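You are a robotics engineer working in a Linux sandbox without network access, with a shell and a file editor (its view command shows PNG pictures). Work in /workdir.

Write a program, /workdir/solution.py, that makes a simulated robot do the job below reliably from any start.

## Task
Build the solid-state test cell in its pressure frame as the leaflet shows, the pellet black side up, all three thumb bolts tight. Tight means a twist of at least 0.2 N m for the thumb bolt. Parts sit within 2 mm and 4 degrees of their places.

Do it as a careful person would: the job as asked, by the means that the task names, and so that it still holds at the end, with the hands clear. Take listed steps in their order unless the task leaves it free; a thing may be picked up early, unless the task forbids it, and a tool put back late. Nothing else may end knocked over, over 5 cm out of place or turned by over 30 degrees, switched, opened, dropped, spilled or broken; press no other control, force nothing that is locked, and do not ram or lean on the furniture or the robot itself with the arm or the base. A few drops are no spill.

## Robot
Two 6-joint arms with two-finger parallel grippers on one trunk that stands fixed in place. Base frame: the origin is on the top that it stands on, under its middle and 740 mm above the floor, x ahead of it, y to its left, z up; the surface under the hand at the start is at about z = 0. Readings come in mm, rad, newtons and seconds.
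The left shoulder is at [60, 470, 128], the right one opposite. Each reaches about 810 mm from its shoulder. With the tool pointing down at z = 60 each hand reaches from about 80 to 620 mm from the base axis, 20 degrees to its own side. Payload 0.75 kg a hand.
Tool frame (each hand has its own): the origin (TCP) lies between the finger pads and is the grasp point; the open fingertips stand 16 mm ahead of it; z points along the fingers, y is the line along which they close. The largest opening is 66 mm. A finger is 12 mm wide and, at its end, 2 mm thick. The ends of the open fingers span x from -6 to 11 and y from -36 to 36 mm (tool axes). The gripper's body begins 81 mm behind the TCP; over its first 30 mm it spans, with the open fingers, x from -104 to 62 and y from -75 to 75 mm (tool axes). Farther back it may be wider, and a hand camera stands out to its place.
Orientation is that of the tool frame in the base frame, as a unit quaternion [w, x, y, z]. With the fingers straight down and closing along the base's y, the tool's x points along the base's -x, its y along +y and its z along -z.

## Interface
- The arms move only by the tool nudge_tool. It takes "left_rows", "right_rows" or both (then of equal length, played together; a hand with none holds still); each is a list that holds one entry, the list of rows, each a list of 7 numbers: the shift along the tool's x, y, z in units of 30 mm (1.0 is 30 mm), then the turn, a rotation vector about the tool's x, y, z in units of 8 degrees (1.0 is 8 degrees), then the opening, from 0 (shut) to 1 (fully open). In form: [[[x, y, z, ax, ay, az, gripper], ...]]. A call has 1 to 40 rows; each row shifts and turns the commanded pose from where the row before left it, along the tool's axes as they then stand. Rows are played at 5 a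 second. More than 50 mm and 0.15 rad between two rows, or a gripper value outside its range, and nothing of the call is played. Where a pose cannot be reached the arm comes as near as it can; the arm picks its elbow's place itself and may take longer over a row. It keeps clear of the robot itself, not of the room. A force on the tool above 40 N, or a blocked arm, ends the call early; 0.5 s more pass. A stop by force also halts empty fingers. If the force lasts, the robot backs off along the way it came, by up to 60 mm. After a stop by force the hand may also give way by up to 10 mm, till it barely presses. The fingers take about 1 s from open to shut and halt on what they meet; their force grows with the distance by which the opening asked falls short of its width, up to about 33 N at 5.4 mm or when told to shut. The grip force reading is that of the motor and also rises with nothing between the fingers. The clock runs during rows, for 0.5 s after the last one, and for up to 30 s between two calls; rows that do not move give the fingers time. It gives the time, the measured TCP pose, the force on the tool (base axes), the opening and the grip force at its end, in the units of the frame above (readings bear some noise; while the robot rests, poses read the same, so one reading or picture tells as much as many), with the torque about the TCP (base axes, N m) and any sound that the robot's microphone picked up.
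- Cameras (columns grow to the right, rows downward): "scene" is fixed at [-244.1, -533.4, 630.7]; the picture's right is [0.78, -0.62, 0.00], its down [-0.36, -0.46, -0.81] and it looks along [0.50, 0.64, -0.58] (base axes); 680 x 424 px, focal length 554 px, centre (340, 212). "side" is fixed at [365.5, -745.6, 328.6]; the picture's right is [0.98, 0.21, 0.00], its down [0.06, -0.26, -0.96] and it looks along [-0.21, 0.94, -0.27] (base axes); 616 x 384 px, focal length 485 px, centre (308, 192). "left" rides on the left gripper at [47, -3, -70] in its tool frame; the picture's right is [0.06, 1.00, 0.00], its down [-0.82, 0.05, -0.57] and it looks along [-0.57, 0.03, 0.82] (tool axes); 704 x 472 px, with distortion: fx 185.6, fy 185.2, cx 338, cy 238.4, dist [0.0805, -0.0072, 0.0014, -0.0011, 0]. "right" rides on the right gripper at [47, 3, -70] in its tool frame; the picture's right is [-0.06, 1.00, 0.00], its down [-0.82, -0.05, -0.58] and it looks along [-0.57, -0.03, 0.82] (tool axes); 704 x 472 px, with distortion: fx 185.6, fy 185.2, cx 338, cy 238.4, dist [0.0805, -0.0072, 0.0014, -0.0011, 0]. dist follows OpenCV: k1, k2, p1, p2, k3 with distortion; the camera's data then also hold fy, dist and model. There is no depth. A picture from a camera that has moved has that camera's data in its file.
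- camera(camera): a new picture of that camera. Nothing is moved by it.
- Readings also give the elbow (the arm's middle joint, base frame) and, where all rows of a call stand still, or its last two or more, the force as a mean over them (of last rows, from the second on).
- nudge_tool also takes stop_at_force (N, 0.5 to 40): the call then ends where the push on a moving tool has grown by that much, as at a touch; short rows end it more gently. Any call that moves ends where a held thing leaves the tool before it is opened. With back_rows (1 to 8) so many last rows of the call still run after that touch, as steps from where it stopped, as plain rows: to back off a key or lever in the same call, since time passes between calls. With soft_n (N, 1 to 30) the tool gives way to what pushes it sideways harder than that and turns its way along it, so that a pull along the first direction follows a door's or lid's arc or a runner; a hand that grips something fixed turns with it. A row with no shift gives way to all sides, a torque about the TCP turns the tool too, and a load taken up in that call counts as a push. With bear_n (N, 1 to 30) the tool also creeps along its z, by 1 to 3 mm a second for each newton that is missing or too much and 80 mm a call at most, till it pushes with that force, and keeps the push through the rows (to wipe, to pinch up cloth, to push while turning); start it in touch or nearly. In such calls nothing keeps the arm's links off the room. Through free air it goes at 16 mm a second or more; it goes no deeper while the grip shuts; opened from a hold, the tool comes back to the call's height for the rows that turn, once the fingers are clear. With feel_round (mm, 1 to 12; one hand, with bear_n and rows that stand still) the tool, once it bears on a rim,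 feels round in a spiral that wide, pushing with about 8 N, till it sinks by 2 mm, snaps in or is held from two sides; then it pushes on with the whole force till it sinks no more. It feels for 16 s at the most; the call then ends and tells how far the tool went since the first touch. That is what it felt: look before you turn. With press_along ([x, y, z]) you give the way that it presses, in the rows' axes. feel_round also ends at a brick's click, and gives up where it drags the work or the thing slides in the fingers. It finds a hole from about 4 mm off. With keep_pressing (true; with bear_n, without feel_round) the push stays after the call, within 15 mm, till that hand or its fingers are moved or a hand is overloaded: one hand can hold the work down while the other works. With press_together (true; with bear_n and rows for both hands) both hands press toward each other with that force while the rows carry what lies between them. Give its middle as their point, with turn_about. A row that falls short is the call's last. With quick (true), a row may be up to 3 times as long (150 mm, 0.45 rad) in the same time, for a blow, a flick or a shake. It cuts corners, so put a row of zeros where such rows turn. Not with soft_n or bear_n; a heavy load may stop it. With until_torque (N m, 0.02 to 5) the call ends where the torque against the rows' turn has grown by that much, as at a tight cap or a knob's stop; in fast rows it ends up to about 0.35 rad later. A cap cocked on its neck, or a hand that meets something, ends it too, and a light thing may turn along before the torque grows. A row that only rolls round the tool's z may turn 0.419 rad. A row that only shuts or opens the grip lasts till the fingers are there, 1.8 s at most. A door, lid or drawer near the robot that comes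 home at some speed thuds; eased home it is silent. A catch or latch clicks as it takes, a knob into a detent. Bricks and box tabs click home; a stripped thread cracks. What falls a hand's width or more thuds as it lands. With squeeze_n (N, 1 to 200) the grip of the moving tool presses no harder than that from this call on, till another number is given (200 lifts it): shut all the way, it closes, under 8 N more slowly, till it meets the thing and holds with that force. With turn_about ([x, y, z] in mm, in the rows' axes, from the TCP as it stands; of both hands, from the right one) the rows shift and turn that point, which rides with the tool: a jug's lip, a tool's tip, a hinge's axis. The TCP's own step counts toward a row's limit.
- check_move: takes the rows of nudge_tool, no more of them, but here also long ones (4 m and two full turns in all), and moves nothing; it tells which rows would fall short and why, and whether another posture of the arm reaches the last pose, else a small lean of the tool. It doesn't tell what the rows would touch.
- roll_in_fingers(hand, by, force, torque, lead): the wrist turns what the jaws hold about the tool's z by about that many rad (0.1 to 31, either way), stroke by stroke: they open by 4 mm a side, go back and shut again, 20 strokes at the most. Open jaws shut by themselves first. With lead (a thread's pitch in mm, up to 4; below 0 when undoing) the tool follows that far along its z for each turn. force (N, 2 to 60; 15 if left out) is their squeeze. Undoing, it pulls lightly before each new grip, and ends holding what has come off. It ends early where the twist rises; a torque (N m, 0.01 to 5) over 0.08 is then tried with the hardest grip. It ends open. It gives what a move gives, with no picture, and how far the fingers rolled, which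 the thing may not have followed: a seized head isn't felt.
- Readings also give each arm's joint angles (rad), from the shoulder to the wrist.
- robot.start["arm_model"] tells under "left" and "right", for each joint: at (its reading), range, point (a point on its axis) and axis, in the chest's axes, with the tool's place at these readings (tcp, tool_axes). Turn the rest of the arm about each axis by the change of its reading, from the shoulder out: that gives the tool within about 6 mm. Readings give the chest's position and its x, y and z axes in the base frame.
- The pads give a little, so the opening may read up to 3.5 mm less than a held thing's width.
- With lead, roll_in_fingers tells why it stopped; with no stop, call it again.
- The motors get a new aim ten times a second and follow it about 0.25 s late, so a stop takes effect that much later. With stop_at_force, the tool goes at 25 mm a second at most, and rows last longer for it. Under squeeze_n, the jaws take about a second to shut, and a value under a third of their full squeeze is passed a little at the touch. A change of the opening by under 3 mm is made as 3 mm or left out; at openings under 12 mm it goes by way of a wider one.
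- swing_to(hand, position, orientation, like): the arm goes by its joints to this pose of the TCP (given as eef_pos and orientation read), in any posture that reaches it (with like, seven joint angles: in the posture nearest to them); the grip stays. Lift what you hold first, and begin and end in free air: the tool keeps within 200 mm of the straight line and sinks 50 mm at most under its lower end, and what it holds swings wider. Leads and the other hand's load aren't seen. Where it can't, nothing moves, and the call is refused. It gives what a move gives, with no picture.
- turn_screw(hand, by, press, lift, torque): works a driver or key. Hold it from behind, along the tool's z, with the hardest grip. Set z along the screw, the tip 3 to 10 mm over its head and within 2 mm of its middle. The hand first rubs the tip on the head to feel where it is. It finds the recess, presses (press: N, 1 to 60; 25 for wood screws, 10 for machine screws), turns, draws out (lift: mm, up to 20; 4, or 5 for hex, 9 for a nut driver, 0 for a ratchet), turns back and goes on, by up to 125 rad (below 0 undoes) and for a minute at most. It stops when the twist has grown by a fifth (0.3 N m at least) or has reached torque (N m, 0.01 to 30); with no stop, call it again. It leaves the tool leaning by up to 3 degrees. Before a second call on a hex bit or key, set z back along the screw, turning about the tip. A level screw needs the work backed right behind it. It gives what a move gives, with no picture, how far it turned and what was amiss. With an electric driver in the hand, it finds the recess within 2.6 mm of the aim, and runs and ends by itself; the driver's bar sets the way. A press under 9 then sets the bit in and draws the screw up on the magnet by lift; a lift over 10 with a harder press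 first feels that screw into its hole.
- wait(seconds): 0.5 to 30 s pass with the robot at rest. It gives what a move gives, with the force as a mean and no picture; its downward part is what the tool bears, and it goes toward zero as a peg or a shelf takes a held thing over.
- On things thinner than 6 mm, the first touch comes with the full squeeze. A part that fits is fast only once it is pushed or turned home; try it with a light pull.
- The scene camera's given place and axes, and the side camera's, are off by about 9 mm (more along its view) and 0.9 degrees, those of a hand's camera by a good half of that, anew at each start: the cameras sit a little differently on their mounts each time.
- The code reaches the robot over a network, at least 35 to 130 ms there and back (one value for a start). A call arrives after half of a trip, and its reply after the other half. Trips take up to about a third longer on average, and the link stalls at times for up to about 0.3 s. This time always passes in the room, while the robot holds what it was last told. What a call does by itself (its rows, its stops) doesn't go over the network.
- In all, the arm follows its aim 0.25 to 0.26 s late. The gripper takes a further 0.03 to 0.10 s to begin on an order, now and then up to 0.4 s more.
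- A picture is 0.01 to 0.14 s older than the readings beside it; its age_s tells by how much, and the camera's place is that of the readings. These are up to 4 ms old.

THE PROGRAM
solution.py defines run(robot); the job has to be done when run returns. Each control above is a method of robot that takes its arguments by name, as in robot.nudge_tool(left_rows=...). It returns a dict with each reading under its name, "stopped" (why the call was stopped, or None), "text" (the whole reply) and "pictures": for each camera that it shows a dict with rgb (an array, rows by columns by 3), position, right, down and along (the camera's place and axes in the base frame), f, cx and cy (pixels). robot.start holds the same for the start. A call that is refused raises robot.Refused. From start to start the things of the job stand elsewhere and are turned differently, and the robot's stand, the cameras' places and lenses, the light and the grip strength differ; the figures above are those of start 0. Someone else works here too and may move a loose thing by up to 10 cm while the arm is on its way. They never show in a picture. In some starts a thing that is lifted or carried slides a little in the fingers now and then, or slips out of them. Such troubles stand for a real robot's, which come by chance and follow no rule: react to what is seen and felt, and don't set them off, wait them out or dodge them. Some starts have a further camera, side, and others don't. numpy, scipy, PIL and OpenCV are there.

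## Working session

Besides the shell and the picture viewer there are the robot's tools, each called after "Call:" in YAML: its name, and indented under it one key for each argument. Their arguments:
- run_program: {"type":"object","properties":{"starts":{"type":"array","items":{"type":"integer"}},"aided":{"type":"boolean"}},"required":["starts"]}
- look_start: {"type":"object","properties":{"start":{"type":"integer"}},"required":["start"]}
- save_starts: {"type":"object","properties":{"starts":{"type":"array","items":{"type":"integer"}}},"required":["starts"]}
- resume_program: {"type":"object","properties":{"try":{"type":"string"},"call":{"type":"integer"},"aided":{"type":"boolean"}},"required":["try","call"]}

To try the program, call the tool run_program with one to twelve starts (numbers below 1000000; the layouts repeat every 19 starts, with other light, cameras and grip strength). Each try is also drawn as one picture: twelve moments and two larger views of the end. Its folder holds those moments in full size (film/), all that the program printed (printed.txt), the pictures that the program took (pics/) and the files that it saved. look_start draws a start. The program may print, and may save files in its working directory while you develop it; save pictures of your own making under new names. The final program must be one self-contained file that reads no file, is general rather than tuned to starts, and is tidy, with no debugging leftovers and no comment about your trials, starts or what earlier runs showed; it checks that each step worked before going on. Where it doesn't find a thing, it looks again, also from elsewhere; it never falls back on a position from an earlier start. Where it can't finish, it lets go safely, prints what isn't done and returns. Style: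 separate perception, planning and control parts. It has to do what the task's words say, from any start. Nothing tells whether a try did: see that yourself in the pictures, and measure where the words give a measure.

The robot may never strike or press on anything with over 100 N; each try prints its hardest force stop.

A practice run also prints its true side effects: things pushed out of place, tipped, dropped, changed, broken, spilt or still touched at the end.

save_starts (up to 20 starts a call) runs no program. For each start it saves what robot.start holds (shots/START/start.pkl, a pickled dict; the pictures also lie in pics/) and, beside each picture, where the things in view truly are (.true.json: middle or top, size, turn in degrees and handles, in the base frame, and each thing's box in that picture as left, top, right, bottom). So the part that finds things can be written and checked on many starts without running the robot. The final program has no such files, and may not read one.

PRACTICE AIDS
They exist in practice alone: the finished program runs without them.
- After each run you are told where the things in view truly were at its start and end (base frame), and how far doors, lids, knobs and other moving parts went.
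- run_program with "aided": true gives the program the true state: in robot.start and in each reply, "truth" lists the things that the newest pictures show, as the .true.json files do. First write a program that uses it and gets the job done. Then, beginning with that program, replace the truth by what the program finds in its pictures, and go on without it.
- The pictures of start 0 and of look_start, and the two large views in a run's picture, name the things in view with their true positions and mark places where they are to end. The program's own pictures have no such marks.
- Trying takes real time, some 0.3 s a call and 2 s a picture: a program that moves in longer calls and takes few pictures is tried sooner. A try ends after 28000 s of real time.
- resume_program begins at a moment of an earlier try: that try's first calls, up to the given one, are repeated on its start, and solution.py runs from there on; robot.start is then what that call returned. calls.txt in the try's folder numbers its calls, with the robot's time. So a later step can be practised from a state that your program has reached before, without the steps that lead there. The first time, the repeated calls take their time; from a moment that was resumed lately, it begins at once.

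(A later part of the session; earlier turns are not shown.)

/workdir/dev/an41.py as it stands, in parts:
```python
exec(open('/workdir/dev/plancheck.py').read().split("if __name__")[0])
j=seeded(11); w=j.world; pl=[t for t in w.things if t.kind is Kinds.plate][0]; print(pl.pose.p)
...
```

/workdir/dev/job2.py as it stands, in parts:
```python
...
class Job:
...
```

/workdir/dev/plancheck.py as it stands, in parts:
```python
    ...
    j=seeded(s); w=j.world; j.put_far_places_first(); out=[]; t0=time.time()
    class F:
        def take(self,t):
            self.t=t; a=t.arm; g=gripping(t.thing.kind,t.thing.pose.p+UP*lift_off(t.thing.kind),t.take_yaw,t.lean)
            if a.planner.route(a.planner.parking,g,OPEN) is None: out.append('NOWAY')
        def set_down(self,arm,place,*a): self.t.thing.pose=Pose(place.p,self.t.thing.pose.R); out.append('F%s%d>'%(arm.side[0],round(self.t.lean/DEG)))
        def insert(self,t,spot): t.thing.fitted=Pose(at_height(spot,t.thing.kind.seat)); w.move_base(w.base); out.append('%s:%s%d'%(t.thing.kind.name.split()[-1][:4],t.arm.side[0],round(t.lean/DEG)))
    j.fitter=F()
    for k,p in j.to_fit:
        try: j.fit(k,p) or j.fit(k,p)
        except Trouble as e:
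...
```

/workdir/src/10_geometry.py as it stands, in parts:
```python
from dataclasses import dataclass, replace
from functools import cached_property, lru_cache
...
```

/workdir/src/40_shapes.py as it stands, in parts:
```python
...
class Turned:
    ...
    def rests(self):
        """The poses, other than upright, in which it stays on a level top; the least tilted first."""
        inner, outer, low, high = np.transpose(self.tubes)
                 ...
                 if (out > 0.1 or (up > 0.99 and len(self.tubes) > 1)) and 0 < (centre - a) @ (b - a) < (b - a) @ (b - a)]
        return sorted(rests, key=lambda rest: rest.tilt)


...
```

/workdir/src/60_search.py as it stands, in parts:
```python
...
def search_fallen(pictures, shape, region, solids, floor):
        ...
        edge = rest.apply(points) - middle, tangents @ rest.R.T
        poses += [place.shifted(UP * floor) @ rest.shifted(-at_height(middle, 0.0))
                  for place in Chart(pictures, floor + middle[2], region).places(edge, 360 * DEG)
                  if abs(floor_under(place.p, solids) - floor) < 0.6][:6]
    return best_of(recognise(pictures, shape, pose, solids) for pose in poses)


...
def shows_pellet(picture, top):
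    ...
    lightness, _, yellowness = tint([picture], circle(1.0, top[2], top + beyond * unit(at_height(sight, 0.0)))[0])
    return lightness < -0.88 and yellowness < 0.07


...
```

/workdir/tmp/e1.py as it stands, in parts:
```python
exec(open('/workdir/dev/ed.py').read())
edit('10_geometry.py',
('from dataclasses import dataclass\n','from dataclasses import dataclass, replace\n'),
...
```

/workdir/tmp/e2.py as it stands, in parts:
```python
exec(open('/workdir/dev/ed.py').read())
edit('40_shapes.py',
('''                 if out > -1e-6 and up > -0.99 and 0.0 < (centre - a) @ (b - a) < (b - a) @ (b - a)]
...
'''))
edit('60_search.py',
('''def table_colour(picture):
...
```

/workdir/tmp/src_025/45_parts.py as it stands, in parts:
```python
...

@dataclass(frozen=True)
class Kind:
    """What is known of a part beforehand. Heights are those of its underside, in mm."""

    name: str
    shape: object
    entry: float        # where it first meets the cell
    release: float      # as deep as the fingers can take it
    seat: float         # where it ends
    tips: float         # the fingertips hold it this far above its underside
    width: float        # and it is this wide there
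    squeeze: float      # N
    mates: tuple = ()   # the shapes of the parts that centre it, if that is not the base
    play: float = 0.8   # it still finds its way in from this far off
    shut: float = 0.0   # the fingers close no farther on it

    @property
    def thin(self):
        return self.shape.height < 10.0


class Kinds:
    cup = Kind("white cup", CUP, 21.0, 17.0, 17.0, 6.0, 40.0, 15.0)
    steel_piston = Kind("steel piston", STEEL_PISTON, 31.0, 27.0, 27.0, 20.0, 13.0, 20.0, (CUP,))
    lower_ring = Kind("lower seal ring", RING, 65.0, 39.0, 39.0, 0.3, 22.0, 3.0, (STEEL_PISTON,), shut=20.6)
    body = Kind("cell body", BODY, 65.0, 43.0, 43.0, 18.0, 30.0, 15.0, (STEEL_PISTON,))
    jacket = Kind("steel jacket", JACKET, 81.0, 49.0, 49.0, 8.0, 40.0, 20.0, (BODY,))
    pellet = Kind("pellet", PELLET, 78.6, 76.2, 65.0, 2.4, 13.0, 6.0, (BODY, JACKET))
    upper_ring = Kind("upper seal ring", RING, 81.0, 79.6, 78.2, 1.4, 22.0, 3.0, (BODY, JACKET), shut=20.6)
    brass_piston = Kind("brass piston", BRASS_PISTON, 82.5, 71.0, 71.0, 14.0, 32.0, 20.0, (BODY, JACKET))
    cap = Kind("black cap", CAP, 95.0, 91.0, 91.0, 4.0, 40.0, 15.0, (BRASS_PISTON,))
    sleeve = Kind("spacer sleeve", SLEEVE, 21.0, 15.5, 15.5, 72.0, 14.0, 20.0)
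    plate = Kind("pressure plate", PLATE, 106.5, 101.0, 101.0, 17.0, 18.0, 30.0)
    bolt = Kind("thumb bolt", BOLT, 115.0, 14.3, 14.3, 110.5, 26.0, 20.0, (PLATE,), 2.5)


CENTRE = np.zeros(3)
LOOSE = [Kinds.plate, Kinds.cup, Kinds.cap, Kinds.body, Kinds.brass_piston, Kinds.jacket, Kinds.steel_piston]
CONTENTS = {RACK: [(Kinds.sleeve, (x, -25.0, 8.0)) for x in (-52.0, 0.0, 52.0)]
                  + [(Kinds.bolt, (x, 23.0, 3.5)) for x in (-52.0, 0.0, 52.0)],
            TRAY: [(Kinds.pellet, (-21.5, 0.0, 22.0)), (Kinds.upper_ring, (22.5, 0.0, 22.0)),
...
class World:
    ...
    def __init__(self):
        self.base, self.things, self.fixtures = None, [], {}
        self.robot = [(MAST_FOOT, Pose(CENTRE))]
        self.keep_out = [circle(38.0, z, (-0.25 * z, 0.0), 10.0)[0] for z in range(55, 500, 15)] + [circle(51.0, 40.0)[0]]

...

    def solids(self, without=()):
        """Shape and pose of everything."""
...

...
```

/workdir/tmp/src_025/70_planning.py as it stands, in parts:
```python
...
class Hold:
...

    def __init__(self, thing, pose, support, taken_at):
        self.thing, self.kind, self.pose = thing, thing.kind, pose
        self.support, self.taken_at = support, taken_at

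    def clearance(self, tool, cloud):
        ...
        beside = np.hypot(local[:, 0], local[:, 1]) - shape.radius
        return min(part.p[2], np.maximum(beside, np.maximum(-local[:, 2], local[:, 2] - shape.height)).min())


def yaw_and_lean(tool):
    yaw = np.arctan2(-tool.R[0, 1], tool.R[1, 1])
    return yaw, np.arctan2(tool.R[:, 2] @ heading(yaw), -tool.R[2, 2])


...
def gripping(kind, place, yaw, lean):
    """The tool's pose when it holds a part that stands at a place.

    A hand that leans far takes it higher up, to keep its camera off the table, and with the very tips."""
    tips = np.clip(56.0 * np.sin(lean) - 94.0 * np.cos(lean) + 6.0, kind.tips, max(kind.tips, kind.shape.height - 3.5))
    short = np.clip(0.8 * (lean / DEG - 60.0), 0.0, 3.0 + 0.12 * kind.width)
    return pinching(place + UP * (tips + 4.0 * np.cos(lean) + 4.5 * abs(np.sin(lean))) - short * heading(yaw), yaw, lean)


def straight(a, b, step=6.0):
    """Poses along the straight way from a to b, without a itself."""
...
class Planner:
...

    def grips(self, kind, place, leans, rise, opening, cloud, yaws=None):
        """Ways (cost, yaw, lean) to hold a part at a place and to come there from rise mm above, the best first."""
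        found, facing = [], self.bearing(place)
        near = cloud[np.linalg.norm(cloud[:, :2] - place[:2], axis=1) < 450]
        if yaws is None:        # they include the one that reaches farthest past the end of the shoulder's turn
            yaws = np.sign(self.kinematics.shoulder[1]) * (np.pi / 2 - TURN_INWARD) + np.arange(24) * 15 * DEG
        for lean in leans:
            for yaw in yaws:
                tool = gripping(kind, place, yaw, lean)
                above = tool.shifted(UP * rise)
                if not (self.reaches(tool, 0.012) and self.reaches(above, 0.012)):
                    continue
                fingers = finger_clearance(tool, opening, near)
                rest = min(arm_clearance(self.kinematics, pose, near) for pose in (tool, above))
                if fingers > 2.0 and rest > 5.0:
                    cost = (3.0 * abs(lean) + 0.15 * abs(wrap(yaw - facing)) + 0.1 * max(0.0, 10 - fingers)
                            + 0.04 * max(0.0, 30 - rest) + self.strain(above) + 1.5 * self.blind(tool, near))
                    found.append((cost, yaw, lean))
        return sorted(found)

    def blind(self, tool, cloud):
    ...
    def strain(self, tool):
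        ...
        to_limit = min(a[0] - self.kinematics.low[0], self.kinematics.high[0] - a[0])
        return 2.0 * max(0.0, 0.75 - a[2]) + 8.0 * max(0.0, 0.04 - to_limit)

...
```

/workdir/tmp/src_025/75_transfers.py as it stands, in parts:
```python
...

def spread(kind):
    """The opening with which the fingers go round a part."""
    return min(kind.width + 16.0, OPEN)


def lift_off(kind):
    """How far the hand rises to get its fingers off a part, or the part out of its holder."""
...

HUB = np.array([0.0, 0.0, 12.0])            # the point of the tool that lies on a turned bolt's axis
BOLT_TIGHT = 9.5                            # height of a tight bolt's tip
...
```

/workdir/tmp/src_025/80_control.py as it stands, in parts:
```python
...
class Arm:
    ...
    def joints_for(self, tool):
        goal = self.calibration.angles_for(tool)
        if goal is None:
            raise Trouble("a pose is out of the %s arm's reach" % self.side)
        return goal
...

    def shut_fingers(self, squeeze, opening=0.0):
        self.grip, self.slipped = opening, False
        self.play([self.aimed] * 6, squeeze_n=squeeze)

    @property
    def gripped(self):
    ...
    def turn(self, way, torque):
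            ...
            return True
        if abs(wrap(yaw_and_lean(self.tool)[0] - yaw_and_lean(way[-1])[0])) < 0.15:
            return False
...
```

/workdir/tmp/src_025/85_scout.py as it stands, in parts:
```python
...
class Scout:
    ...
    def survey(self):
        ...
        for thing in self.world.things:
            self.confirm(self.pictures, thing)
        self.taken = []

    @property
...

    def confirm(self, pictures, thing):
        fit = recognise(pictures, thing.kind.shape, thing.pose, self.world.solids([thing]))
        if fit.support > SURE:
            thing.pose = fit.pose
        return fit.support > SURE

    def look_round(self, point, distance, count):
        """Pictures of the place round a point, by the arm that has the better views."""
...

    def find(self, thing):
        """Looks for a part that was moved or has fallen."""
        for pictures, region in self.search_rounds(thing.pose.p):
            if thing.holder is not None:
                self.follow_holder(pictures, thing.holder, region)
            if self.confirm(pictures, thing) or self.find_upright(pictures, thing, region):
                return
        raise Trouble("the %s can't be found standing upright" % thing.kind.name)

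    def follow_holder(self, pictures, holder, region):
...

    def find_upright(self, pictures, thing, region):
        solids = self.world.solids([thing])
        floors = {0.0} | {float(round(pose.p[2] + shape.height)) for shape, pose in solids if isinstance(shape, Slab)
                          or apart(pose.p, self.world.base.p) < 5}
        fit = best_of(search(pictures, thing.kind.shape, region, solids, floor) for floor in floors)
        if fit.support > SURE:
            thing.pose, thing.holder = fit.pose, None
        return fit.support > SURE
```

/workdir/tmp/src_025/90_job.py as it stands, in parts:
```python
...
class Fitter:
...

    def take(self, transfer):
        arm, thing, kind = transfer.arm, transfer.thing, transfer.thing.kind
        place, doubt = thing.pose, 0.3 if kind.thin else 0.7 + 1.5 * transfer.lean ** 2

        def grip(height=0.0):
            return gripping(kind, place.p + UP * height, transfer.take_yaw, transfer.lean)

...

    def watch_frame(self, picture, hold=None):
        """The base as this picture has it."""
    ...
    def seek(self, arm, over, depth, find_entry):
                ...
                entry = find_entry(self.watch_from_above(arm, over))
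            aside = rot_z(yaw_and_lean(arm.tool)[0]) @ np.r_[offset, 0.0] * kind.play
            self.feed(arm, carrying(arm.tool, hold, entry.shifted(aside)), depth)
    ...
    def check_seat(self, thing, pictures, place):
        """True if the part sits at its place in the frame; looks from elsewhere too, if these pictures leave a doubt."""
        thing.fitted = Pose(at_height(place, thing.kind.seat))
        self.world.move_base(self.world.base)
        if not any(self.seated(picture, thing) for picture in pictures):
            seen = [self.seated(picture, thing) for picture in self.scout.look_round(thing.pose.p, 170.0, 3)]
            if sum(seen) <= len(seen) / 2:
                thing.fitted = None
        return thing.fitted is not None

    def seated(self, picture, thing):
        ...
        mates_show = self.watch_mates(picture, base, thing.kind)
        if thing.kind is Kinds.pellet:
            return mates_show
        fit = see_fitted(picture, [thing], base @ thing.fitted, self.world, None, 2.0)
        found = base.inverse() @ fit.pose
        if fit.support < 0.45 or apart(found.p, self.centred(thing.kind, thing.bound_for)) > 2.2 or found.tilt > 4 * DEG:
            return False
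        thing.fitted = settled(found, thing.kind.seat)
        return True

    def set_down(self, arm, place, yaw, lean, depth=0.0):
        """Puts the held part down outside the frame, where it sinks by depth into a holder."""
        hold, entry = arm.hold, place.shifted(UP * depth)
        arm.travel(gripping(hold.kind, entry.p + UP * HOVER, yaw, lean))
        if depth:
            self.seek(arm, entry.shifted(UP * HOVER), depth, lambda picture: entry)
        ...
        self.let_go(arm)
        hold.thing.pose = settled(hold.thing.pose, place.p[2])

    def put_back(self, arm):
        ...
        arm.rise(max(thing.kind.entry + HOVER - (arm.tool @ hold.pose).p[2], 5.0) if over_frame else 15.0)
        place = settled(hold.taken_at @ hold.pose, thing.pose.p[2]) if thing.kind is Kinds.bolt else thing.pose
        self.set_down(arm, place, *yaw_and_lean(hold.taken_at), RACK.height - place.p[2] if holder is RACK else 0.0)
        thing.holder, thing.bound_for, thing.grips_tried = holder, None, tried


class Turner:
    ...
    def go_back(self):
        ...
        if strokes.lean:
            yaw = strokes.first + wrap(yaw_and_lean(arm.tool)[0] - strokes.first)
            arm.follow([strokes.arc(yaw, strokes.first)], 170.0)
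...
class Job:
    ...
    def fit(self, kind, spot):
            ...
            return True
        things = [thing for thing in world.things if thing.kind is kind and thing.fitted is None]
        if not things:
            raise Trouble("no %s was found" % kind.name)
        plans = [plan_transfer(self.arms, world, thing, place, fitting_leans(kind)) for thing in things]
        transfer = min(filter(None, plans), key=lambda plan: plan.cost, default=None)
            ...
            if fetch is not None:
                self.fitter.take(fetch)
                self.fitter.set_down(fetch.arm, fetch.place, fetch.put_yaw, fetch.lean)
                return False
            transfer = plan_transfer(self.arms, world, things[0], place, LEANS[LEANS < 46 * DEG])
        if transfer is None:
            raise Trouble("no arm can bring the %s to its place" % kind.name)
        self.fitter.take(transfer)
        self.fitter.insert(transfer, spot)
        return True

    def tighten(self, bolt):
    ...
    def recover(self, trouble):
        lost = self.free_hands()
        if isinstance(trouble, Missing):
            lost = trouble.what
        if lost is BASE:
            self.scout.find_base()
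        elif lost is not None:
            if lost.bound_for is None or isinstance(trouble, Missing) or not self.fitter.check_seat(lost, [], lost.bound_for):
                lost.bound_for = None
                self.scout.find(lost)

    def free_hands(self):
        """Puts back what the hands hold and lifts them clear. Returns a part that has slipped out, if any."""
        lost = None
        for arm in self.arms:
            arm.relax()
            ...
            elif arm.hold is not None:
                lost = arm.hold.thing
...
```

```bash
cd /workdir; cat > tmp/e3.py <<'E'
exec(open('/workdir/dev/ed.py').read())
edit('40_shapes.py',
('''        """The poses, other than upright, in which it stays on a level top; the least tilted first."""''','''        """The poses, other than upright, in which it stays on a level top, with its middle over the origin."""'''),
('''        return sorted(rests, key=lambda rest: rest.tilt)
''','''        return sorted((rest.shifted(-at_height(rest.R[:, 2] * self.height / 2, 0.0)) for rest in rests), key=lambda rest: rest.tilt)
'''))
edit('45_parts.py',
('''    shut: float = 0.0   # the fingers close no farther on it
''','''    shut: float = 0.0   # a soft part is held by closing the fingers just this far
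'''),
('0.3, 22.0, 3.0, (STEEL_PISTON,), shut=20.6)','0.3, 22.0, 3.0, (STEEL_PISTON,), shut=21.3)'),
('1.4, 22.0, 3.0, (BODY, JACKET), shut=20.6)','1.4, 22.0, 3.0, (BODY, JACKET), shut=21.3)'),
('''        self.base, self.things, self.fixtures = None, [], {}
''','''        self.base, self.things, self.fixtures, self.clutter = None, [], {}, np.zeros((0, 3))
'''),
('''    def solids(self, without=()):''','''    def unfitted(self, kind):
        return [thing for thing in self.things if thing.kind is kind and thing.fitted is None]

    def solids(self, without=()):'''))
edit('60_search.py',
('''        poses += [place.shifted(UP * floor) @ rest.shifted(-at_height(middle, 0.0))
                  for place in Chart(pictures, floor + middle[2], region).places(edge, 360 * DEG)
                  if abs(floor_under(place.p, solids) - floor) < 0.6][:6]
''','''        places = Chart(pictures, floor + middle[2], region).places(edge, 360 * DEG)
        poses += [place.shifted(UP * floor) @ rest for place in places if abs(floor_under(place.p, solids) - floor) < 0.6][:6]
'''),
('''    return lightness < -0.88 and yellowness < 0.07
''','''    rim = circle(13.4, Kinds.body.seat + BODY.height, top)[0]
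    return lightness < tint([picture], rim)[0] - 0.95 and yellowness < 0.025
'''))
edit('70_planning.py',
('''    def __init__(self, thing, pose, support, taken_at):
        self.thing, self.kind, self.pose = thing, thing.kind, pose
''','''    def __init__(self, thing, kind, pose, support, taken_at):
        self.thing, self.kind, self.pose = thing, kind, pose
'''),
('''        return min(part.p[2], np.maximum(beside, np.maximum(-local[:, 2], local[:, 2] - shape.height)).min())
''','''        return min(lowest(shape, part), np.maximum(beside, np.maximum(-local[:, 2], local[:, 2] - shape.height)).min())


def lowest(shape, pose):
    return (shape.surface @ pose.R[2]).min() + pose.p[2]
'''),
('''    yaw = np.arctan2(-tool.R[0, 1], tool.R[1, 1])
    return yaw, np.arctan2(tool.R[:, 2] @ heading(yaw), -tool.R[2, 2])
''','''    return tool.yaw, np.arctan2(tool.R[:, 2] @ heading(tool.yaw), -tool.R[2, 2])
'''),
('''    """The tool's pose when it holds a part that stands at a place.

    A hand that leans far takes it higher up, to keep its camera off the table, and with the very tips."""
    tips = np.clip(56.0 * np.sin(lean) - 94.0 * np.cos(lean) + 6.0, kind.tips, max(kind.tips, kind.shape.height - 3.5))
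    short = np.clip(0.8 * (lean / DEG - 60.0), 0.0, 3.0 + 0.12 * kind.width)
    return pinching(place + UP * (tips + 4.0 * np.cos(lean) + 4.5 * abs(np.sin(lean))) - short * heading(yaw), yaw, lean)
''','''    """The tool's pose when it holds a part at a place; yaw and lean count as if the part stood upright.

    A hand that leans far takes a standing part higher up, to keep its camera off the table, and with the very tips."""
    tips, short = kind.tips, 0.0
    if not place.fallen:
        tips = np.clip(56.0 * np.sin(lean) - 94.0 * np.cos(lean) + 6.0, tips, max(tips, kind.shape.height - 3.5))
        short = np.clip(0.8 * (lean / DEG - 60.0), 0.0, 3.0 + 0.12 * kind.width)
    pinch = UP * (tips + 4.0 * abs(np.cos(lean)) + 4.5 * abs(np.sin(lean))) - short * heading(yaw)
    return Pose(place.p, place.R @ rot_z(-place.yaw)) @ pinching(pinch, yaw, lean)
'''),
('''    def grips(self, kind, place, leans, rise, opening, cloud, yaws=None):
        """Ways (cost, yaw, lean) to hold a part at a place and to come there from rise mm above, the best first."""
        found, facing = [], self.bearing(place)
        near = cloud[np.linalg.norm(cloud[:, :2] - place[:2], axis=1) < 450]
        if yaws is None:        # they include the one that reaches farthest past the end of the shoulder's turn
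            yaws = np.sign(self.kinematics.shoulder[1]) * (np.pi / 2 - TURN_INWARD) + np.arange(24) * 15 * DEG
        for lean in leans:
            for yaw in yaws:
                tool = gripping(kind, place, yaw, lean)
                above = tool.shifted(UP * rise)
                if not (self.reaches(tool, 0.012) and self.reaches(above, 0.012)):
                    continue
                fingers = finger_clearance(tool, opening, near)
                rest = min(arm_clearance(self.kinematics, pose, near) for pose in (tool, above))
                if fingers > 2.0 and rest > 5.0:
                    cost = (3.0 * abs(lean) + 0.15 * abs(wrap(yaw - facing)) + 0.1 * max(0.0, 10 - fingers)
                            + 0.04 * max(0.0, 30 - rest) + self.strain(above) + 1.5 * self.blind(tool, near))
                    found.append((cost, yaw, lean))
        return sorted(found)
''','''    def yaws(self, step):
        """All round; they include the one that reaches farthest past the end of the shoulder's turn."""
        return np.sign(self.kinematics.shoulder[1]) * (np.pi / 2 - TURN_INWARD) + np.arange(0, 360, step) * DEG

    def grips(self, kind, place, lean, rise, cloud, yaws=None):
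        """Ways (cost, yaw) to hold a part at a place and to come there from rise mm above, the best first."""
        found, floor = [], lowest(kind.shape, place)
        near = cloud[np.linalg.norm(cloud[:, :2] - place.p[:2], axis=1) < 450]
        if yaws is None:
            yaws = place.yaw + np.array([0.0, np.pi]) if abs(place.R[2, 2]) < 0.9 else self.yaws(5 if lean > 42 * DEG else 15)
        for yaw in yaws:
            tool = gripping(kind, place, yaw, lean)
            above = tool.shifted(UP * rise)
            if tool.apply(HAND_CORNERS)[:, 2].min() < 5.0 or not (self.reaches(tool, 0.012) and self.reaches(above, 0.012)):
                continue
            fingers = finger_clearance(tool, spread(kind), near[np.abs(near[:, 2] - floor) > 0.6])
            rest = min(arm_clearance(self.kinematics, pose, near) for pose in (tool, above))
            if fingers > 2.0 and rest > 5.0:
                cost = (3.0 * abs(yaw_and_lean(tool)[1]) + 0.15 * abs(wrap(tool.yaw - self.bearing(place.p)))
                        + 0.1 * max(0.0, 10 - fingers) + 0.04 * max(0.0, 30 - rest)
                        + self.strain(above) + 1.5 * self.blind(tool, near))
                found.append((cost, yaw))
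        return sorted(found)
'''),
('''def straight(a, b, step=6.0):''','''def spread(kind):
    """The opening with which the fingers go round a part."""
    return min(kind.width + 16.0, OPEN)


def straight(a, b, step=6.0):'''),
('return 2.0 * max(0.0, 0.75 - a[2]) + 8.0','return 5.0 * max(0.0, 0.75 - a[2]) + 8.0'))
s=open('/workdir/src/75_transfers.py').read()
tail=s[s.index('HUB = np.array'):]
head='''

@dataclass
class Grip:
    """How an arm takes a thing: as this kind of part, with this yaw and lean."""

    arm: object
    thing: Thing
    kind: Kind
    yaw: float
    lean: float

    def reaches_on(self, goal):
        """The arm can carry the thing from above where it rests to this pose of the tool."""
        tool = gripping(self.kind, self.thing.pose, self.yaw, self.lean)
        hold = Hold(self.thing, self.kind, tool.inverse() @ self.thing.pose, 1.0, tool)
        return self.arm.planner.route(tool.shifted(UP * lift_off(self.kind)), goal, self.kind.width, hold) is not None


@dataclass
class Transfer:
    """A part is taken with a grip and set down at a place with another yaw, at the same lean."""

    cost: float
    grip: Grip
    yaw: float
    place: Pose

    def tool(self, place):
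        return gripping(self.grip.kind, place, self.yaw, self.grip.lean)


LEANS = np.array([0, 4, -4, 8, -8, 12, -12, 16, -16, 20, -20, 25, -28, 30, -32, 35, -36, 40, 45, 48, 50, 54, 58,
                  61, 63, 65, 66, 67, 68, 69, 70]) * DEG
ACROSS = np.outer([90, 75, 105, 60, 122, 126, 143, 147, 180], [1, -1]).ravel() * DEG      # for parts that have fallen over
HOVER = 18.0


def leans_within(least, most):
    return LEANS[(LEANS > (least - 0.5) * DEG) & (LEANS < (most + 0.5) * DEG)]


def fitting_leans(kind):
    """The leans with which the fingers can put a part into the frame, and the camera can watch that."""
    return leans_within(*{PELLET: (-12, 12), RING: (-16, 16), SLEEVE: (-20, 50), BOLT: (-8, 50)}.get(kind.shape, (-20, 25)))


def lift_off(kind):
    """How far the hand rises to get its fingers off a part, or the part out of its holder."""
    return max(kind.shape.height - kind.tips + 14.0, 35.0)


def carrying(tool, hold, place):
    """The pose nearest to the tool's own with which the held part lies at a place."""
    part = tool @ hold.pose
    axes = turn_between(part.R[:, 2], place.R[:, 2]) @ tool.R
    if hold.kind is Kinds.plate and place.p[2] > BASE_TOP:
        axes = rot_z(wrap(place.yaw - part.yaw, 120 * DEG)) @ axes
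    return Pose(place.p - axes @ hold.pose.p, axes)


def surroundings(world, thing, point):
    """The cloud of all but a thing and the stack of fitted parts at a point."""
    return world.cloud([thing] + [other for other in world.things if other.fitted and apart(other.pose.p, point) < 5])


def can_take(arms, world, thing, leans):
    kind, cloud = thing.kind, surroundings(world, thing, thing.pose.p)
    return any(arm.planner.grips(kind, thing.pose, lean, lift_off(kind), cloud) for lean in leans for arm in arms)


def plan_transfer(arms, world, thing, place, leans):
    """The best way to carry a part to a place in the frame or on the table, or None."""
    kind, best, in_frame = thing.kind, None, place.p[2] > 1.0 and not place.fallen
    at, over = (place.shifted(UP * (height - kind.seat) * in_frame) for height in (kind.release, kind.entry))
    rise = max(over.p[2] - place.p[2] + HOVER, kind.shape.height - kind.tips + 10.0)
    around_part, around_place = surroundings(world, thing, thing.pose.p), surroundings(world, thing, place.p)
    for lean in leans:
        if best is not None and best.cost < 6.0 * abs(lean) and not thing.pose.fallen:
            break
        for arm in arms:
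            takes = sorted((cost + thing.distrust(arm, yaw, lean), yaw) for cost, yaw in
                           arm.planner.grips(kind, thing.pose, lean, lift_off(kind), around_part))
            for take_cost, take_yaw in takes if kind is Kinds.plate else takes[:2]:
                grip, yaws = Grip(arm, thing, kind, take_yaw, lean), None
                if kind is Kinds.plate and in_frame:
                    yaws = take_yaw + place.yaw - thing.pose.yaw + np.array([0, 120, 240]) * DEG
                for put_cost, put_yaw in arm.planner.grips(kind, at, lean, rise, around_place, yaws)[:1]:
                    transfer = Transfer(take_cost + put_cost, grip, put_yaw, place)
                    if (best is None or transfer.cost < best.cost) and grip.reaches_on(transfer.tool(over.shifted(UP * HOVER))):
                        best = transfer
    return best


@contextmanager
def supposing(thing, pose):
    before, thing.pose = thing.pose, pose
    try:
        yield
    finally:
        thing.pose = before


def free_spots(world, thing, radius, goal):
    """Spots on the bare table with this much room, by the length of the detour."""
    taken = np.vstack([world.cloud([thing]), world.clutter])[:, :2]
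    spots = [spot for spot in map(np.array, product(range(130, 425, 25), range(-400, 401, 25), [0.0]))
             if np.linalg.norm(taken - spot[:2], axis=1).min() > radius + 35 and apart(spot, thing.pose.p) > 30]
    return sorted(spots, key=lambda spot: apart(spot, thing.pose.p) + 0.3 * apart(spot, goal))


def leads_on(arms, world, thing, stopover, place):
    """From a stopover the part can go on to its place, or at least be stood up."""
    kind = thing.kind
    with supposing(thing, stopover):
        if stopover.fallen and kind is not Kinds.bolt:
            return plan_transfer(arms, world, thing, settled(stopover, 0.0), leans_within(-36, 58)) is not None
        return plan_transfer(arms, world, thing, place, fitting_leans(kind) if stopover.fallen else leans_within(-12, 12)) is not None


def plan_fetch(arms, world, thing, place):
    """A way to put a part down on the table so that it is easier to take: standing, or else lying another way; or None."""
    shape, pose, choices = thing.kind.shape, thing.pose, []
    if shape is not BOLT:
        choices.append(([Pose(CENTRE, rot_z(pose.yaw))], shape.radius, leans_within(-36, 58 if pose.fallen else 70)))
    if pose.fallen:
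        rests = [rest for rest in shape.rests if rest.tilt < min(pose.tilt + 0.1, 120 * DEG)][-1:]
        choices.append(([Pose(CENTRE, rot_z(yaw * DEG)) @ rest for rest in rests for yaw in range(0, 360, 45)],
                        max(shape.radius, shape.height / 2), ACROSS))
    for rests, radius, leans in choices:
        spots = free_spots(world, thing, radius, place.p) if can_take(arms, world, thing, leans) else []
        for stopover in (rest.shifted(spot) for spot in spots for rest in rests):
            fetch = leads_on(arms, world, thing, stopover, place) and plan_transfer(arms, world, thing, stopover, leans)
            if fetch:
                return fetch
    return None


@dataclass
class Raking:
    """A sleeve is held aslant and set behind a part that no hand can take, to draw it nearer."""

    grip: Grip
    part: Thing
    slant: float
    yaw: float
    pull: float

    LEAN = 80 * DEG
    SLACK = 6.0         # between the sleeve and the part, before the pull

    @property
    def catch(self):
        """The round shape that the sleeve pulls at, and the height of the sleeve's lowest point."""
        shape = self.part.kind.shape
        return (shape.knob, PLATE_TOP + 3.5) if shape is PLATE else (shape, 3.5)

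    def sleeve(self, point):
        """The sleeve's pose behind the part, when that stands at a point."""
        shape, level = self.catch
        behind = max(outer + (top - level) * np.tan(self.slant) for _, outer, _, top in shape.tubes) + self.SLACK
        axes = rot_z(self.yaw) @ rot_y(-self.slant)
        return Pose(at_height(point, level) + behind * heading(self.yaw) + SLEEVE.radius * axes[:, 0], axes)

    def tools(self):
        """The tool above the part, behind it, and at the end of the pull."""
        behind = gripping(self.grip.kind, self.sleeve(self.part.pose.p), self.yaw, self.grip.lean)
        return (behind.shifted(UP * (self.catch[0].height - self.catch[1] + 12.0)), behind,
                behind.shifted(-(self.pull + self.SLACK) * heading(self.yaw)))


def draws_clear(arms, world, part, way):
    """Nothing stands in the way of a part that slides along, and it can be taken where it ends."""
    cloud = world.cloud([part])
    low = cloud[cloud[:, 2] < part.kind.shape.height + 5.0]
    if any(part.kind.shape.distance(part.pose.shifted(way * share).local(low)[:, :2]).min() < 8.0 for share in (0.5, 1.0)):
        return False
    with supposing(part, part.pose.shifted(0.8 * way)):
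        return can_take(arms, world, part, leans_within(40, 61))


def plan_raking(arms, world, part):
    """The way to draw a part into reach with the steepest sleeve and the shortest hold on it, or None."""
    for (tips, slant), pull, arm in product(((40, 30), (56, 35), (72, 35), (72, 45), (72, 55)), (30.0, 50.0, 75.0), arms):
        kind, lean = replace(Kinds.sleeve, tips=tips, squeeze=200.0), Raking.LEAN - slant * DEG
        grips = sorted((cost, number, Grip(arm, sleeve, kind, yaw, lean))
                       for number, sleeve in enumerate(world.unfitted(Kinds.sleeve)) if not sleeve.pose.fallen
                       for cost, yaw in arm.planner.grips(kind, sleeve.pose, lean, lift_off(kind), world.cloud([sleeve]))[:1])
        for (_, _, grip), yaw in product(grips[:1], arm.planner.yaws(15)):
            raking, cloud = Raking(grip, part, slant * DEG, yaw, pull), world.cloud([part, grip.thing])
            if (all(arm.planner.reaches(tool, 0.015) and arm_clearance(arm.kinematics, tool, cloud) > 8 for tool in raking.tools())
                    and draws_clear(arms, world, part, -pull * heading(yaw)) and grip.reaches_on(raking.tools()[0])):
                return raking
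    return None


'''
open('/workdir/src/75_transfers.py','w').write(head+tail)
edit('10_geometry.py',('from dataclasses import','from contextlib import contextmanager\nfrom dataclasses import'))
edit('80_control.py',
('''        if goal is None:
''','''        if goal[2] < self.kinematics.low[2] - 0.04:
'''),
('''    def shut_fingers(self, squeeze, opening=0.0):
        self.grip, self.slipped = opening, False
        self.play([self.aimed] * 6, squeeze_n=squeeze)
''','''    def shut_fingers(self, squeeze, opening=0.0):
        """With so many N, or else just to an opening."""
        self.grip, self.slipped = opening, False
        self.play([self.aimed] * 6, squeeze_n=200.0 if opening else squeeze)
'''))
edit('85_scout.py',
('''            self.confirm(self.pictures, thing)
        self.taken = []
''','''            fit = recognise(self.pictures, thing.kind.shape, thing.pose, self.world.solids([thing]))
            thing.pose = fit.pose if fit.support > SURE else thing.pose
        self.world.clutter, self.taken = clutter(self.pictures), []
'''),
('''    def confirm(self, pictures, thing):
        fit = recognise(pictures, thing.kind.shape, thing.pose, self.world.solids([thing]))
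        if fit.support > SURE:
            thing.pose = fit.pose
        return fit.support > SURE

''',''),
('''    def find(self, thing):
        """Looks for a part that was moved or has fallen."""
        for pictures, region in self.search_rounds(thing.pose.p):
''','''    def find(self, thing, near):
        """Looks for a part that was moved or has fallen, first near a point."""
        for pictures, region in self.search_rounds(near):
'''),
('''            if self.confirm(pictures, thing) or self.find_upright(pictures, thing, region):
                return
        raise Trouble("the %s can't be found standing upright" % thing.kind.name)
''','''            if self.locate(pictures, thing, region):
                return
        raise Trouble("the %s can't be found" % thing.kind.name)
'''),
('''    def find_upright(self, pictures, thing, region):
        solids = self.world.solids([thing])
        floors = {0.0} | {float(round(pose.p[2] + shape.height)) for shape, pose in solids if isinstance(shape, Slab)
                          or apart(pose.p, self.world.base.p) < 5}
        fit = best_of(search(pictures, thing.kind.shape, region, solids, floor) for floor in floors)
        if fit.support > SURE:
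            thing.pose, thing.holder = fit.pose, None
        return fit.support > SURE
''','''    def locate(self, pictures, thing, region):
        """Where the part was before, else standing elsewhere, else fallen over; each has to show clearly better."""
        shape, solids = thing.kind.shape, self.world.solids([thing])
        floors = {0.0} | {float(round(pose.p[2] + other.height)) for other, pose in solids
                          if isinstance(other, Slab) or apart(pose.p, self.world.base.p) < 5}
        best = before = recognise(pictures, shape, thing.pose, solids)
        for method in (search,) if thing.kind.thin else (search, search_fallen):
            if best.support < 0.85:
                fit = best_of(method(pictures, shape, region, solids, floor) for floor in floors)
                best = fit if fit.support > best.support + 0.1 * (best.support > SURE) else best
        if best.support > SURE:
            thing.pose, thing.holder = best.pose, thing.holder if best is before else None
        return best.support > SURE
'''))
E
python3 tmp/e3.py; grep -n "yaw_and_lean([^)]*)\[0\]" src/*.py | wc -l
```

```text
3
```

```bash
cd /workdir; cat > tmp/e4.py <<'E'
exec(open('/workdir/dev/ed.py').read())
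s=open('/workdir/src/90_job.py').read()
a,b=s.index('    def take(self, transfer):'),s.index('    def watch_frame(self')
s=s[:a]+'''    def take(self, grip):
        arm, thing, kind = grip.arm, grip.thing, grip.kind
        place = planned = thing.pose

        def tool(height=0.0):
            return gripping(kind, place, grip.yaw + (place.yaw - planned.yaw) * place.fallen, grip.lean).shifted(UP * height)

        doubt = 0.3 if kind.thin else 0.7 + 1.5 * yaw_and_lean(tool())[1] ** 2
        gap = tool().apply(FINGER_HULL[:2])[:, 2].min() - floor_under(tool().apply(PINCH), self.world.solids([thing]))
        by_feel = kind.thin or gap < 3.0
        thing.grips_tried.append((arm, grip.yaw, grip.lean))
        self.scout.visit(arm, [])
        arm.travel(tool(lift_off(kind)))
        place = self.sight(arm, thing, place, 15.0 if thing.holder is None else 8.0, doubt).pose
        arm.set_fingers(spread(kind))
        arm.follow([straight(arm.tool, tool(lift_off(kind))), straight(tool(lift_off(kind)), tool(5.0 if by_feel else 2.0))], 50.0)
        if by_feel:
            place, doubt = thing.pose, 0.3
            place = place.shifted(UP * (arm.feel_floor(tool(-gap)) + max(0.0, 0.4 - gap)))
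            arm.glide(tool(0.5))
        arm.settle(tool(0.5), 1.0, tries=4)
        place = self.sight(arm, thing, place, 3.0, doubt).pose
        arm.settle(tool(), 0.7, tries=10 if by_feel else 7, height_tolerance=0.5 if by_feel else 1.3)
        arm.shut_fingers(200.0 if place.fallen else kind.squeeze, kind.shut)
        fit = self.sight(arm, thing, place, 3.0, min(doubt, 0.7))
        arm.hold = Hold(thing, kind, arm.tool.inverse() @ fit.pose, fit.support, arm.tool)
        if not arm.gripped:
            arm.hold = None
            raise Missing(thing)
        arm.rise(lift_off(kind))
        if kind.shape is RING:
            self.watch_hold(arm)

    def watch_hold(self, arm):
        """A picture, in which the held part is measured anew. A ring is too soft to be felt in the fingers."""
        picture = arm.look()
        fit = see_held(picture, arm.hold, self.world)
        arm.slipped |= arm.hold.kind.shape is RING and not shows_ring(picture, fit.pose)
        if not arm.gripped:
            raise Trouble("the %s has left the fingers" % arm.hold.kind.name)
        if fit.support > 0.45:
            arm.hold.pose = picture.tool.inverse() @ fit.pose
        return picture

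    def watch_from_above(self, arm, over):
        """Measures the part that is held over a place. A bolt is moved aside for that: its tip doesn't show over a hole."""
        hold, pictures = arm.hold, []
        if hold.kind is not Kinds.bolt:
            return self.watch_hold(arm)
        arm.rise(over.p[2] - (arm.tool @ hold.pose).p[2])
        tool = carrying(arm.tool, hold, over)
        for aside in (tool.shifted(side * tool.R[:, 1]) for side in (13.0, -13.0)):
            if yaw_and_lean(tool)[1] > -10 * DEG and arm.planner.reaches(aside):
                arm.glide(aside)
                pictures.append(self.watch_hold(arm))
        if pictures:
            hold.pose = see_bolt_tip(pictures, hold.pose)
        arm.glide(carrying(arm.tool, hold, over))
        return pictures[-1] if pictures else self.watch_hold(arm)

'''+s[b:]
open('/workdir/src/90_job.py','w').write(s)
edit('90_job.py',
('''        arm, thing, kind = transfer.arm, transfer.thing, transfer.thing.kind
        over = self.world.base @ Pose(at_height(spot, kind.entry + HOVER))
        arm.travel(gripping(kind, over.p, transfer.put_yaw, transfer.lean))
        thing.bound_for = spot
''','''        arm, thing, kind = transfer.grip.arm, transfer.grip.thing, transfer.grip.kind
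        over = self.world.base @ Pose(at_height(spot, kind.entry + HOVER))
        thing.bound_for = spot
        arm.travel(transfer.tool(over))
'''),
('rot_z(yaw_and_lean(arm.tool)[0]) @','rot_z(arm.tool.yaw) @'),
('''        thing.fitted = Pose(at_height(place, thing.kind.seat))
        self.world.move_base(self.world.base)
''','''        before, thing.fitted = thing.pose, Pose(at_height(place, thing.kind.seat))
        self.world.move_base(self.world.base)
'''),
('''                thing.fitted = None
        return''','''                thing.pose, thing.fitted = before, None
        return'''),
('''        if thing.kind is Kinds.pellet:
            return mates_show
''','''        if thing.kind is Kinds.pellet:
            return mates_show and shows_pellet(picture, base.apply(at_height(self.centred(thing.kind, CENTRE), Kinds.brass_piston.seat)))
'''),
('''        if fit.support < 0.45 or apart(found.p, self.centred(thing.kind, thing.bound_for)) > 2.2 or found.tilt > 4 * DEG:
            return False
''','''        if (fit.support < 0.45 or apart(found.p, self.centred(thing.kind, thing.bound_for)) > 2.2 or found.tilt > 4 * DEG
                or (thing.kind.shape is RING and not shows_ring(picture, fit.pose))):
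            return False
'''),
('''    def set_down(self, arm, place, yaw, lean, depth=0.0):
        """Puts the held part down outside the frame, where it sinks by depth into a holder."""
        hold, entry = arm.hold, place.shifted(UP * depth)
        arm.travel(gripping(hold.kind, entry.p + UP * HOVER, yaw, lean))
''','''    def set_down(self, arm, place, tool, depth=0.0):
        """Puts the held part down outside the frame, with about this pose of the tool; it sinks by depth into a holder."""
        hold, entry = arm.hold, place.shifted(UP * depth)
        arm.travel(tool.shifted(UP * (depth + HOVER)))
'''),
('''        hold.thing.pose = settled(hold.thing.pose, place.p[2])
''','''        hold.thing.pose = Pose(at_height(hold.thing.pose.p, place.p[2]), place.R if place.fallen else hold.thing.pose.R)
'''),
('''        place = settled(hold.taken_at @ hold.pose, thing.pose.p[2]) if thing.kind is Kinds.bolt else thing.pose
        self.set_down(arm, place, *yaw_and_lean(hold.taken_at), RACK.height - place.p[2] if holder is RACK else 0.0)
        thing.holder, thing.bound_for, thing.grips_tried = holder, None, tried
''','''        self.set_down(arm, thing.pose, hold.taken_at, RACK.height - thing.pose.p[2] if holder is RACK else 0.0)
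        thing.holder, thing.bound_for, thing.grips_tried = holder, None, tried

    def rake(self, raking):
        """Draws a part nearer in short pulls, so that it doesn't drift aside, and puts the sleeve back."""
        arm, part, away = raking.grip.arm, raking.part, heading(raking.yaw)
        (above, low, _), goal = raking.tools(), part.pose.p - raking.pull * away

        def behind(shift):
            return carrying(arm.tool, arm.hold, raking.sleeve(part.pose.p + shift))

        self.take(raking.grip)
        arm.travel(above)
        self.watch_hold(arm)
        for farther in (0.0, 4.0, 8.0):
            arm.glide(behind(farther * away).shifted(above.p - low.p))
            if arm.lower(behind(farther * away), arm.hold.pose.p, 2.5) < 2.0:
                break
            arm.rise(10.0)
        for _ in range(int(raking.pull / 25.0) + 2):
            fit = see_loose(self.watch_hold(arm), part, part.pose, self.world, 9.0, 1.5)
            part.pose = settled(fit.pose, 0.0) if fit.support > 0.5 else part.pose
            pull = min((part.pose.p - goal) @ away, 25.0)
            if pull < 4.0:
                break
            arm.glide(behind(CENTRE))
            arm.glide(behind(-(pull + raking.SLACK) * away), 20.0)
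            part.pose, part.grips_tried = part.pose.shifted(-pull * away), []
            arm.glide(behind(CENTRE))
        arm.rise(above.p[2] - low.p[2])
        self.put_back(arm)
'''),
('wrap(yaw_and_lean(arm.tool)[0] - strokes.first)','wrap(arm.tool.yaw - strokes.first)'),
('''        things = [thing for thing in world.things if thing.kind is kind and thing.fitted is None]
        if not things:
            raise Trouble("no %s was found" % kind.name)
''','''        things = [thing for thing in world.unfitted(kind) if thing.pose.fallen] or world.unfitted(kind)
        if not things:
            raise Trouble("no %s was found" % kind.name)
        if any(map(self.rake_in, world.unfitted(Kinds.plate) if kind is Kinds.sleeve else things)):
            return False
'''),
('''                self.fitter.take(fetch)
                self.fitter.set_down(fetch.arm, fetch.place, fetch.put_yaw, fetch.lean)
                return False
            transfer = plan_transfer(self.arms, world, things[0], place, LEANS[LEANS < 46 * DEG])
''','''                self.fitter.take(fetch.grip)
                self.fitter.set_down(fetch.grip.arm, fetch.place, fetch.tool(fetch.place))
                return False
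            transfer = plan_transfer(self.arms, world, things[0], place, leans_within(-36, 50))
'''),
('''        self.fitter.take(transfer)
        self.fitter.insert(transfer, spot)
        return True
''','''        self.fitter.take(transfer.grip)
        self.fitter.insert(transfer, spot)
        return True

    def rake_in(self, part):
        """Draws a loose part nearer if no hand gets hold of it where it stands. True if that was done."""
        most = 70 if len(part.grips_tried) < 3 else 58
        if part.kind not in LOOSE or part.pose.fallen or can_take(self.arms, self.world, part, leans_within(-36, most)):
            return False
        raking = plan_raking(self.arms, self.world, part)
        if raking is not None:
            self.fitter.rake(raking)
        return raking is not None
'''),
('''        lost = self.free_hands()
        if isinstance(trouble, Missing):
            lost = trouble.what
        if lost is BASE:
            self.scout.find_base()
        elif lost is not None:
            if lost.bound_for is None or isinstance(trouble, Missing) or not self.fitter.check_seat(lost, [], lost.bound_for):
                lost.bound_for = None
                self.scout.find(lost)

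    def free_hands(self):
        """Puts back what the hands hold and lifts them clear. Returns a part that has slipped out, if any."""
        lost = None
''','''        for thing, point in self.free_hands():
            at_place = thing.bound_for is not None and apart(self.world.base.local(point), thing.bound_for) < 25.0
            if not (at_place and self.fitter.check_seat(thing, [], thing.bound_for)):
                thing.bound_for = None
                self.scout.find(thing, point)
        if isinstance(trouble, Missing) and trouble.what is BASE:
            self.scout.find_base()
        elif isinstance(trouble, Missing):
            trouble.what.bound_for = None
            self.scout.find(trouble.what, trouble.what.pose.p)

    def free_hands(self):
        """Puts back what the hands hold and lifts them clear. Returns the parts that have slipped out, and where."""
        lost = []
'''),
('''                lost = arm.hold.thing
                lost.pose, arm.hold = settled(arm.tool @ arm.hold.pose, lost.pose.p[2]), None
''','''                lost.append((arm.hold.thing, arm.tool.apply(PINCH)))
                arm.hold = None
'''))
edit('80_control.py',('wrap(yaw_and_lean(self.tool)[0] - yaw_and_lean(way[-1])[0])','wrap(self.tool.yaw - way[-1].yaw)'))
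s=open('/workdir/dev/plancheck.py').read()
a=s.index('    class F:'); b=s.index('    j.fitter=F()')
s=s[:a]+'''    class F:
        def take(self,g):
            self.g=g; a=g.arm; t=gripping(g.kind,g.thing.pose,g.yaw,g.lean).shifted(UP*lift_off(g.kind))
            if a.planner.route(a.planner.parking,t,OPEN) is None: out.append('NOWAY')
        def set_down(self,arm,place,*a): self.g.thing.pose=place; out.append('F%s%d>'%(arm.side[0],round(self.g.lean/DEG)))
        def insert(self,t,spot): g=t.grip; g.thing.fitted=Pose(at_height(spot,g.kind.seat)); w.move_base(w.base); out.append('%s:%s%d'%(g.kind.name.split()[-1][:4],g.arm.side[0],round(g.lean/DEG)))
        def rake(self,r): self.take(r.grip); r.part.pose=r.part.pose.shifted(-r.pull*heading(r.yaw)); out.append('RAKE%s(%d,%d,%d,yaw%d)'%(r.grip.arm.side[0],r.grip.kind.tips,round(r.slant/DEG),r.pull,r.yaw/DEG))
'''+s[b:]
s=s.replace('j.fit(k,p) or j.fit(k,p)','j.fit(k,p) or j.fit(k,p) or j.fit(k,p)')
open('/workdir/dev/plancheck.py','w').write(s)
E
python3 tmp/e4.py; (python3 dev/plancheck.py 4 9 11 0 1 2 3 5 6 7 > tmp/p1.txt 2>&1 & python3 dev/plancheck.py 8 10 12 13 14 15 16 17 18 > tmp/p2.txt 2>&1; wait); cat tmp/p1.txt tmp/p2.txt
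```

```text
4 - cup:l4 pist:l4 ring:r0 Fl54> body:l8 jack:l20 pell:l8 ring:l8 pist:l8 cap:r0 slee:r0 RAKEr(72,45,50,yaw151) slee:r0 slee:r0 Fr58> plat:l16 bolt:r0 bolt:r0 bolt:r0 Tr0/180 Tr0/180 Tr0/180 24s
9 - WHITE CUP:NONE Fl48> pist:r16 ring:r4 body:l20 jack:r0 Fl0> pell:r12 ring:r16 pist:l20 cap:r0 slee:r0 slee:r16 slee:r0 Fr45> plat:r0 bolt:r0 bolt:r16 bolt:r0 Tr0/180 Tr20/90 Tr0/180 24s
11 - cup:l-20 pist:l-8 ring:r0 body:l8 Fl67> jack:l-8 pell:l-8 ring:l-8 pist:l-12 cap:l25 slee:r0 slee:r-8 slee:r0 Fr54> plat:r0 bolt:r0 bolt:r-8 bolt:r0 Tl0/180 Tr0/180 Tr15/90 15s
0 - cup:l0 pist:l0 ring:l0 Fl-36> body:l0 jack:r16 pell:l0 ring:l0 pist:l0 cap:r16 slee:l0 slee:r8 slee:l12 plat:r20 bolt:l4 bolt:l16 bolt:r30 Tl0/180 Tl0/180 Tl0/180 37s
1 - cup:r-4 pist:l-4 ring:l-4 body:l-4 Fl35> jack:l-8 pell:l-4 ring:l-4 pist:l-4 cap:r0 slee:r8 slee:r0 slee:r0 Fr-36> plat:r0 bolt:r-4 bolt:r0 bolt:r0 Tr0/180 Tr0/180 Tr15/130 13s
2 - cup:l0 pist:l0 ring:l0 Fl30> body:l-8 jack:l0 pell:l0 ring:l0 pist:r0 cap:r0 slee:r12 slee:r0 slee:r0 Fr-32> plat:r0 bolt:r16 bolt:r16 bolt:r0 Tr0/180 Tl0/180 Tl0/180 48s
3 - cup:l0 pist:l0 ring:l0 body:l0 jack:l0 pell:l0 ring:l0 pist:l0 cap:r0 slee:r4 slee:r0 slee:r0 plat:r-8 bolt:r12 bolt:r16 bolt:r0 Tl0/180 Tl0/180 Tl0/180 26s
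5 - cup:l0 pist:l0 ring:l0 Fr30> body:r-12 jack:r0 pell:l0 ring:l0 pist:l0 cap:r0 slee:r0 slee:r0 slee:r0 plat:r0 bolt:r16 bolt:r0 bolt:r0 Tr0/180 Tl0/180 Tl0/180 22s
6 - cup:l0 pist:l-8 ring:l0 body:l20 jack:l0 pell:l0 ring:l0 pist:l-4 cap:r0 slee:r0 slee:r0 slee:r0 plat:r-20 bolt:r8 bolt:r8 bolt:r0 Tl0/180 Tl0/180 Tr0/180 15s
7 - cup:l0 pist:l-20 ring:l0 body:l0 jack:r0 pell:l0 ring:l0 pist:l0 cap:r0 slee:r12 slee:r0 slee:r0 plat:r0 bolt:r25 bolt:r4 bolt:r20 Tl0/180 Tl0/180 Tl0/180 90s
8 - cup:l-4 Fl35> pist:l-4 ring:l-4 body:l-4 jack:l-4 pell:l-4 ring:l-4 pist:l-4 cap:r-16 slee:l16 slee:r20 slee:r25 plat:r-16 bolt:l25 bolt:r30 bolt:r20 Tl20/110 Tl20/110 Tl0/180 34s
10 - cup:r-4 pist:l0 ring:l0 Fr-28> body:r-12 jack:r0 pell:l4 ring:l4 pist:l4 cap:r20 slee:r8 slee:r0 slee:r0 plat:r0 bolt:r25 bolt:r20 bolt:r4 Tr0/180 Tl0/180 Tr0/180 28s
12 - Fl58> cup:l-8 pist:r-20 ring:l-8 body:l-20 jack:l8 pell:l-8 ring:l-8 pist:l-8 cap:r20 slee:l16 slee:l20 slee:r8 plat:r20 bolt:l16 bolt:r25 bolt:r20 Tl15/110 Tl0/180 Tl30/100 28s
13 - cup:l0 Fl-32> pist:l-4 ring:l0 body:l0 jack:l0 pell:l0 ring:l0 pist:l0 cap:l25 slee:r0 slee:r-4 slee:r0 plat:r0 bolt:r0 bolt:r-4 bolt:r0 Tr0/180 Tl0/180 Tr8/130 9s
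14 - cup:l0 pist:l20 ring:l0 body:l0 jack:l16 pell:l0 ring:l0 pist:l0 cap:r0 slee:r8 slee:r0 slee:r0 Fr40> plat:r-4 bolt:r25 bolt:r4 bolt:r8 Tr0/180 Tl0/180 Tl0/180 27s
15 - cup:l-16 Fl58> pist:l0 ring:l0 body:l0 jack:l0 pell:l0 ring:l0 pist:l0 cap:r4 slee:r25 slee:r8 slee:r0 plat:r12 bolt:r30 bolt:r25 bolt:r8 Tl0/180 Tl0/180 Tl0/180 166s
16 - cup:l0 pist:l0 ring:l0 body:l0 jack:l20 pell:l0 ring:l0 pist:l0 cap:r20 slee:l35 slee:l45 slee:r8 plat:l8 bolt:r35 bolt:r40 bolt:r25 Tl0/180 Tl0/180 Tl0/180 28s
17 - cup:l-8 pist:r-8 ring:l-8 body:l-16 jack:l-8 pell:l-8 ring:l-8 pist:r8 cap:r-8 slee:r-20 slee:r0 slee:r12 Fr58> plat:l-8 bolt:r20 bolt:r4 bolt:r-4 Tl25/90 Tr15/130 Tl0/180 22s
18 - cup:l0 pist:l0 ring:l0 body:l8 jack:l4 pell:l4 ring:l4 pist:r0 cap:r0 slee:r0 slee:r0 slee:r0 plat:r8 bolt:r8 bolt:r12 bolt:r0 Tr0/180 Tr0/180 Tl0/180 12s
```

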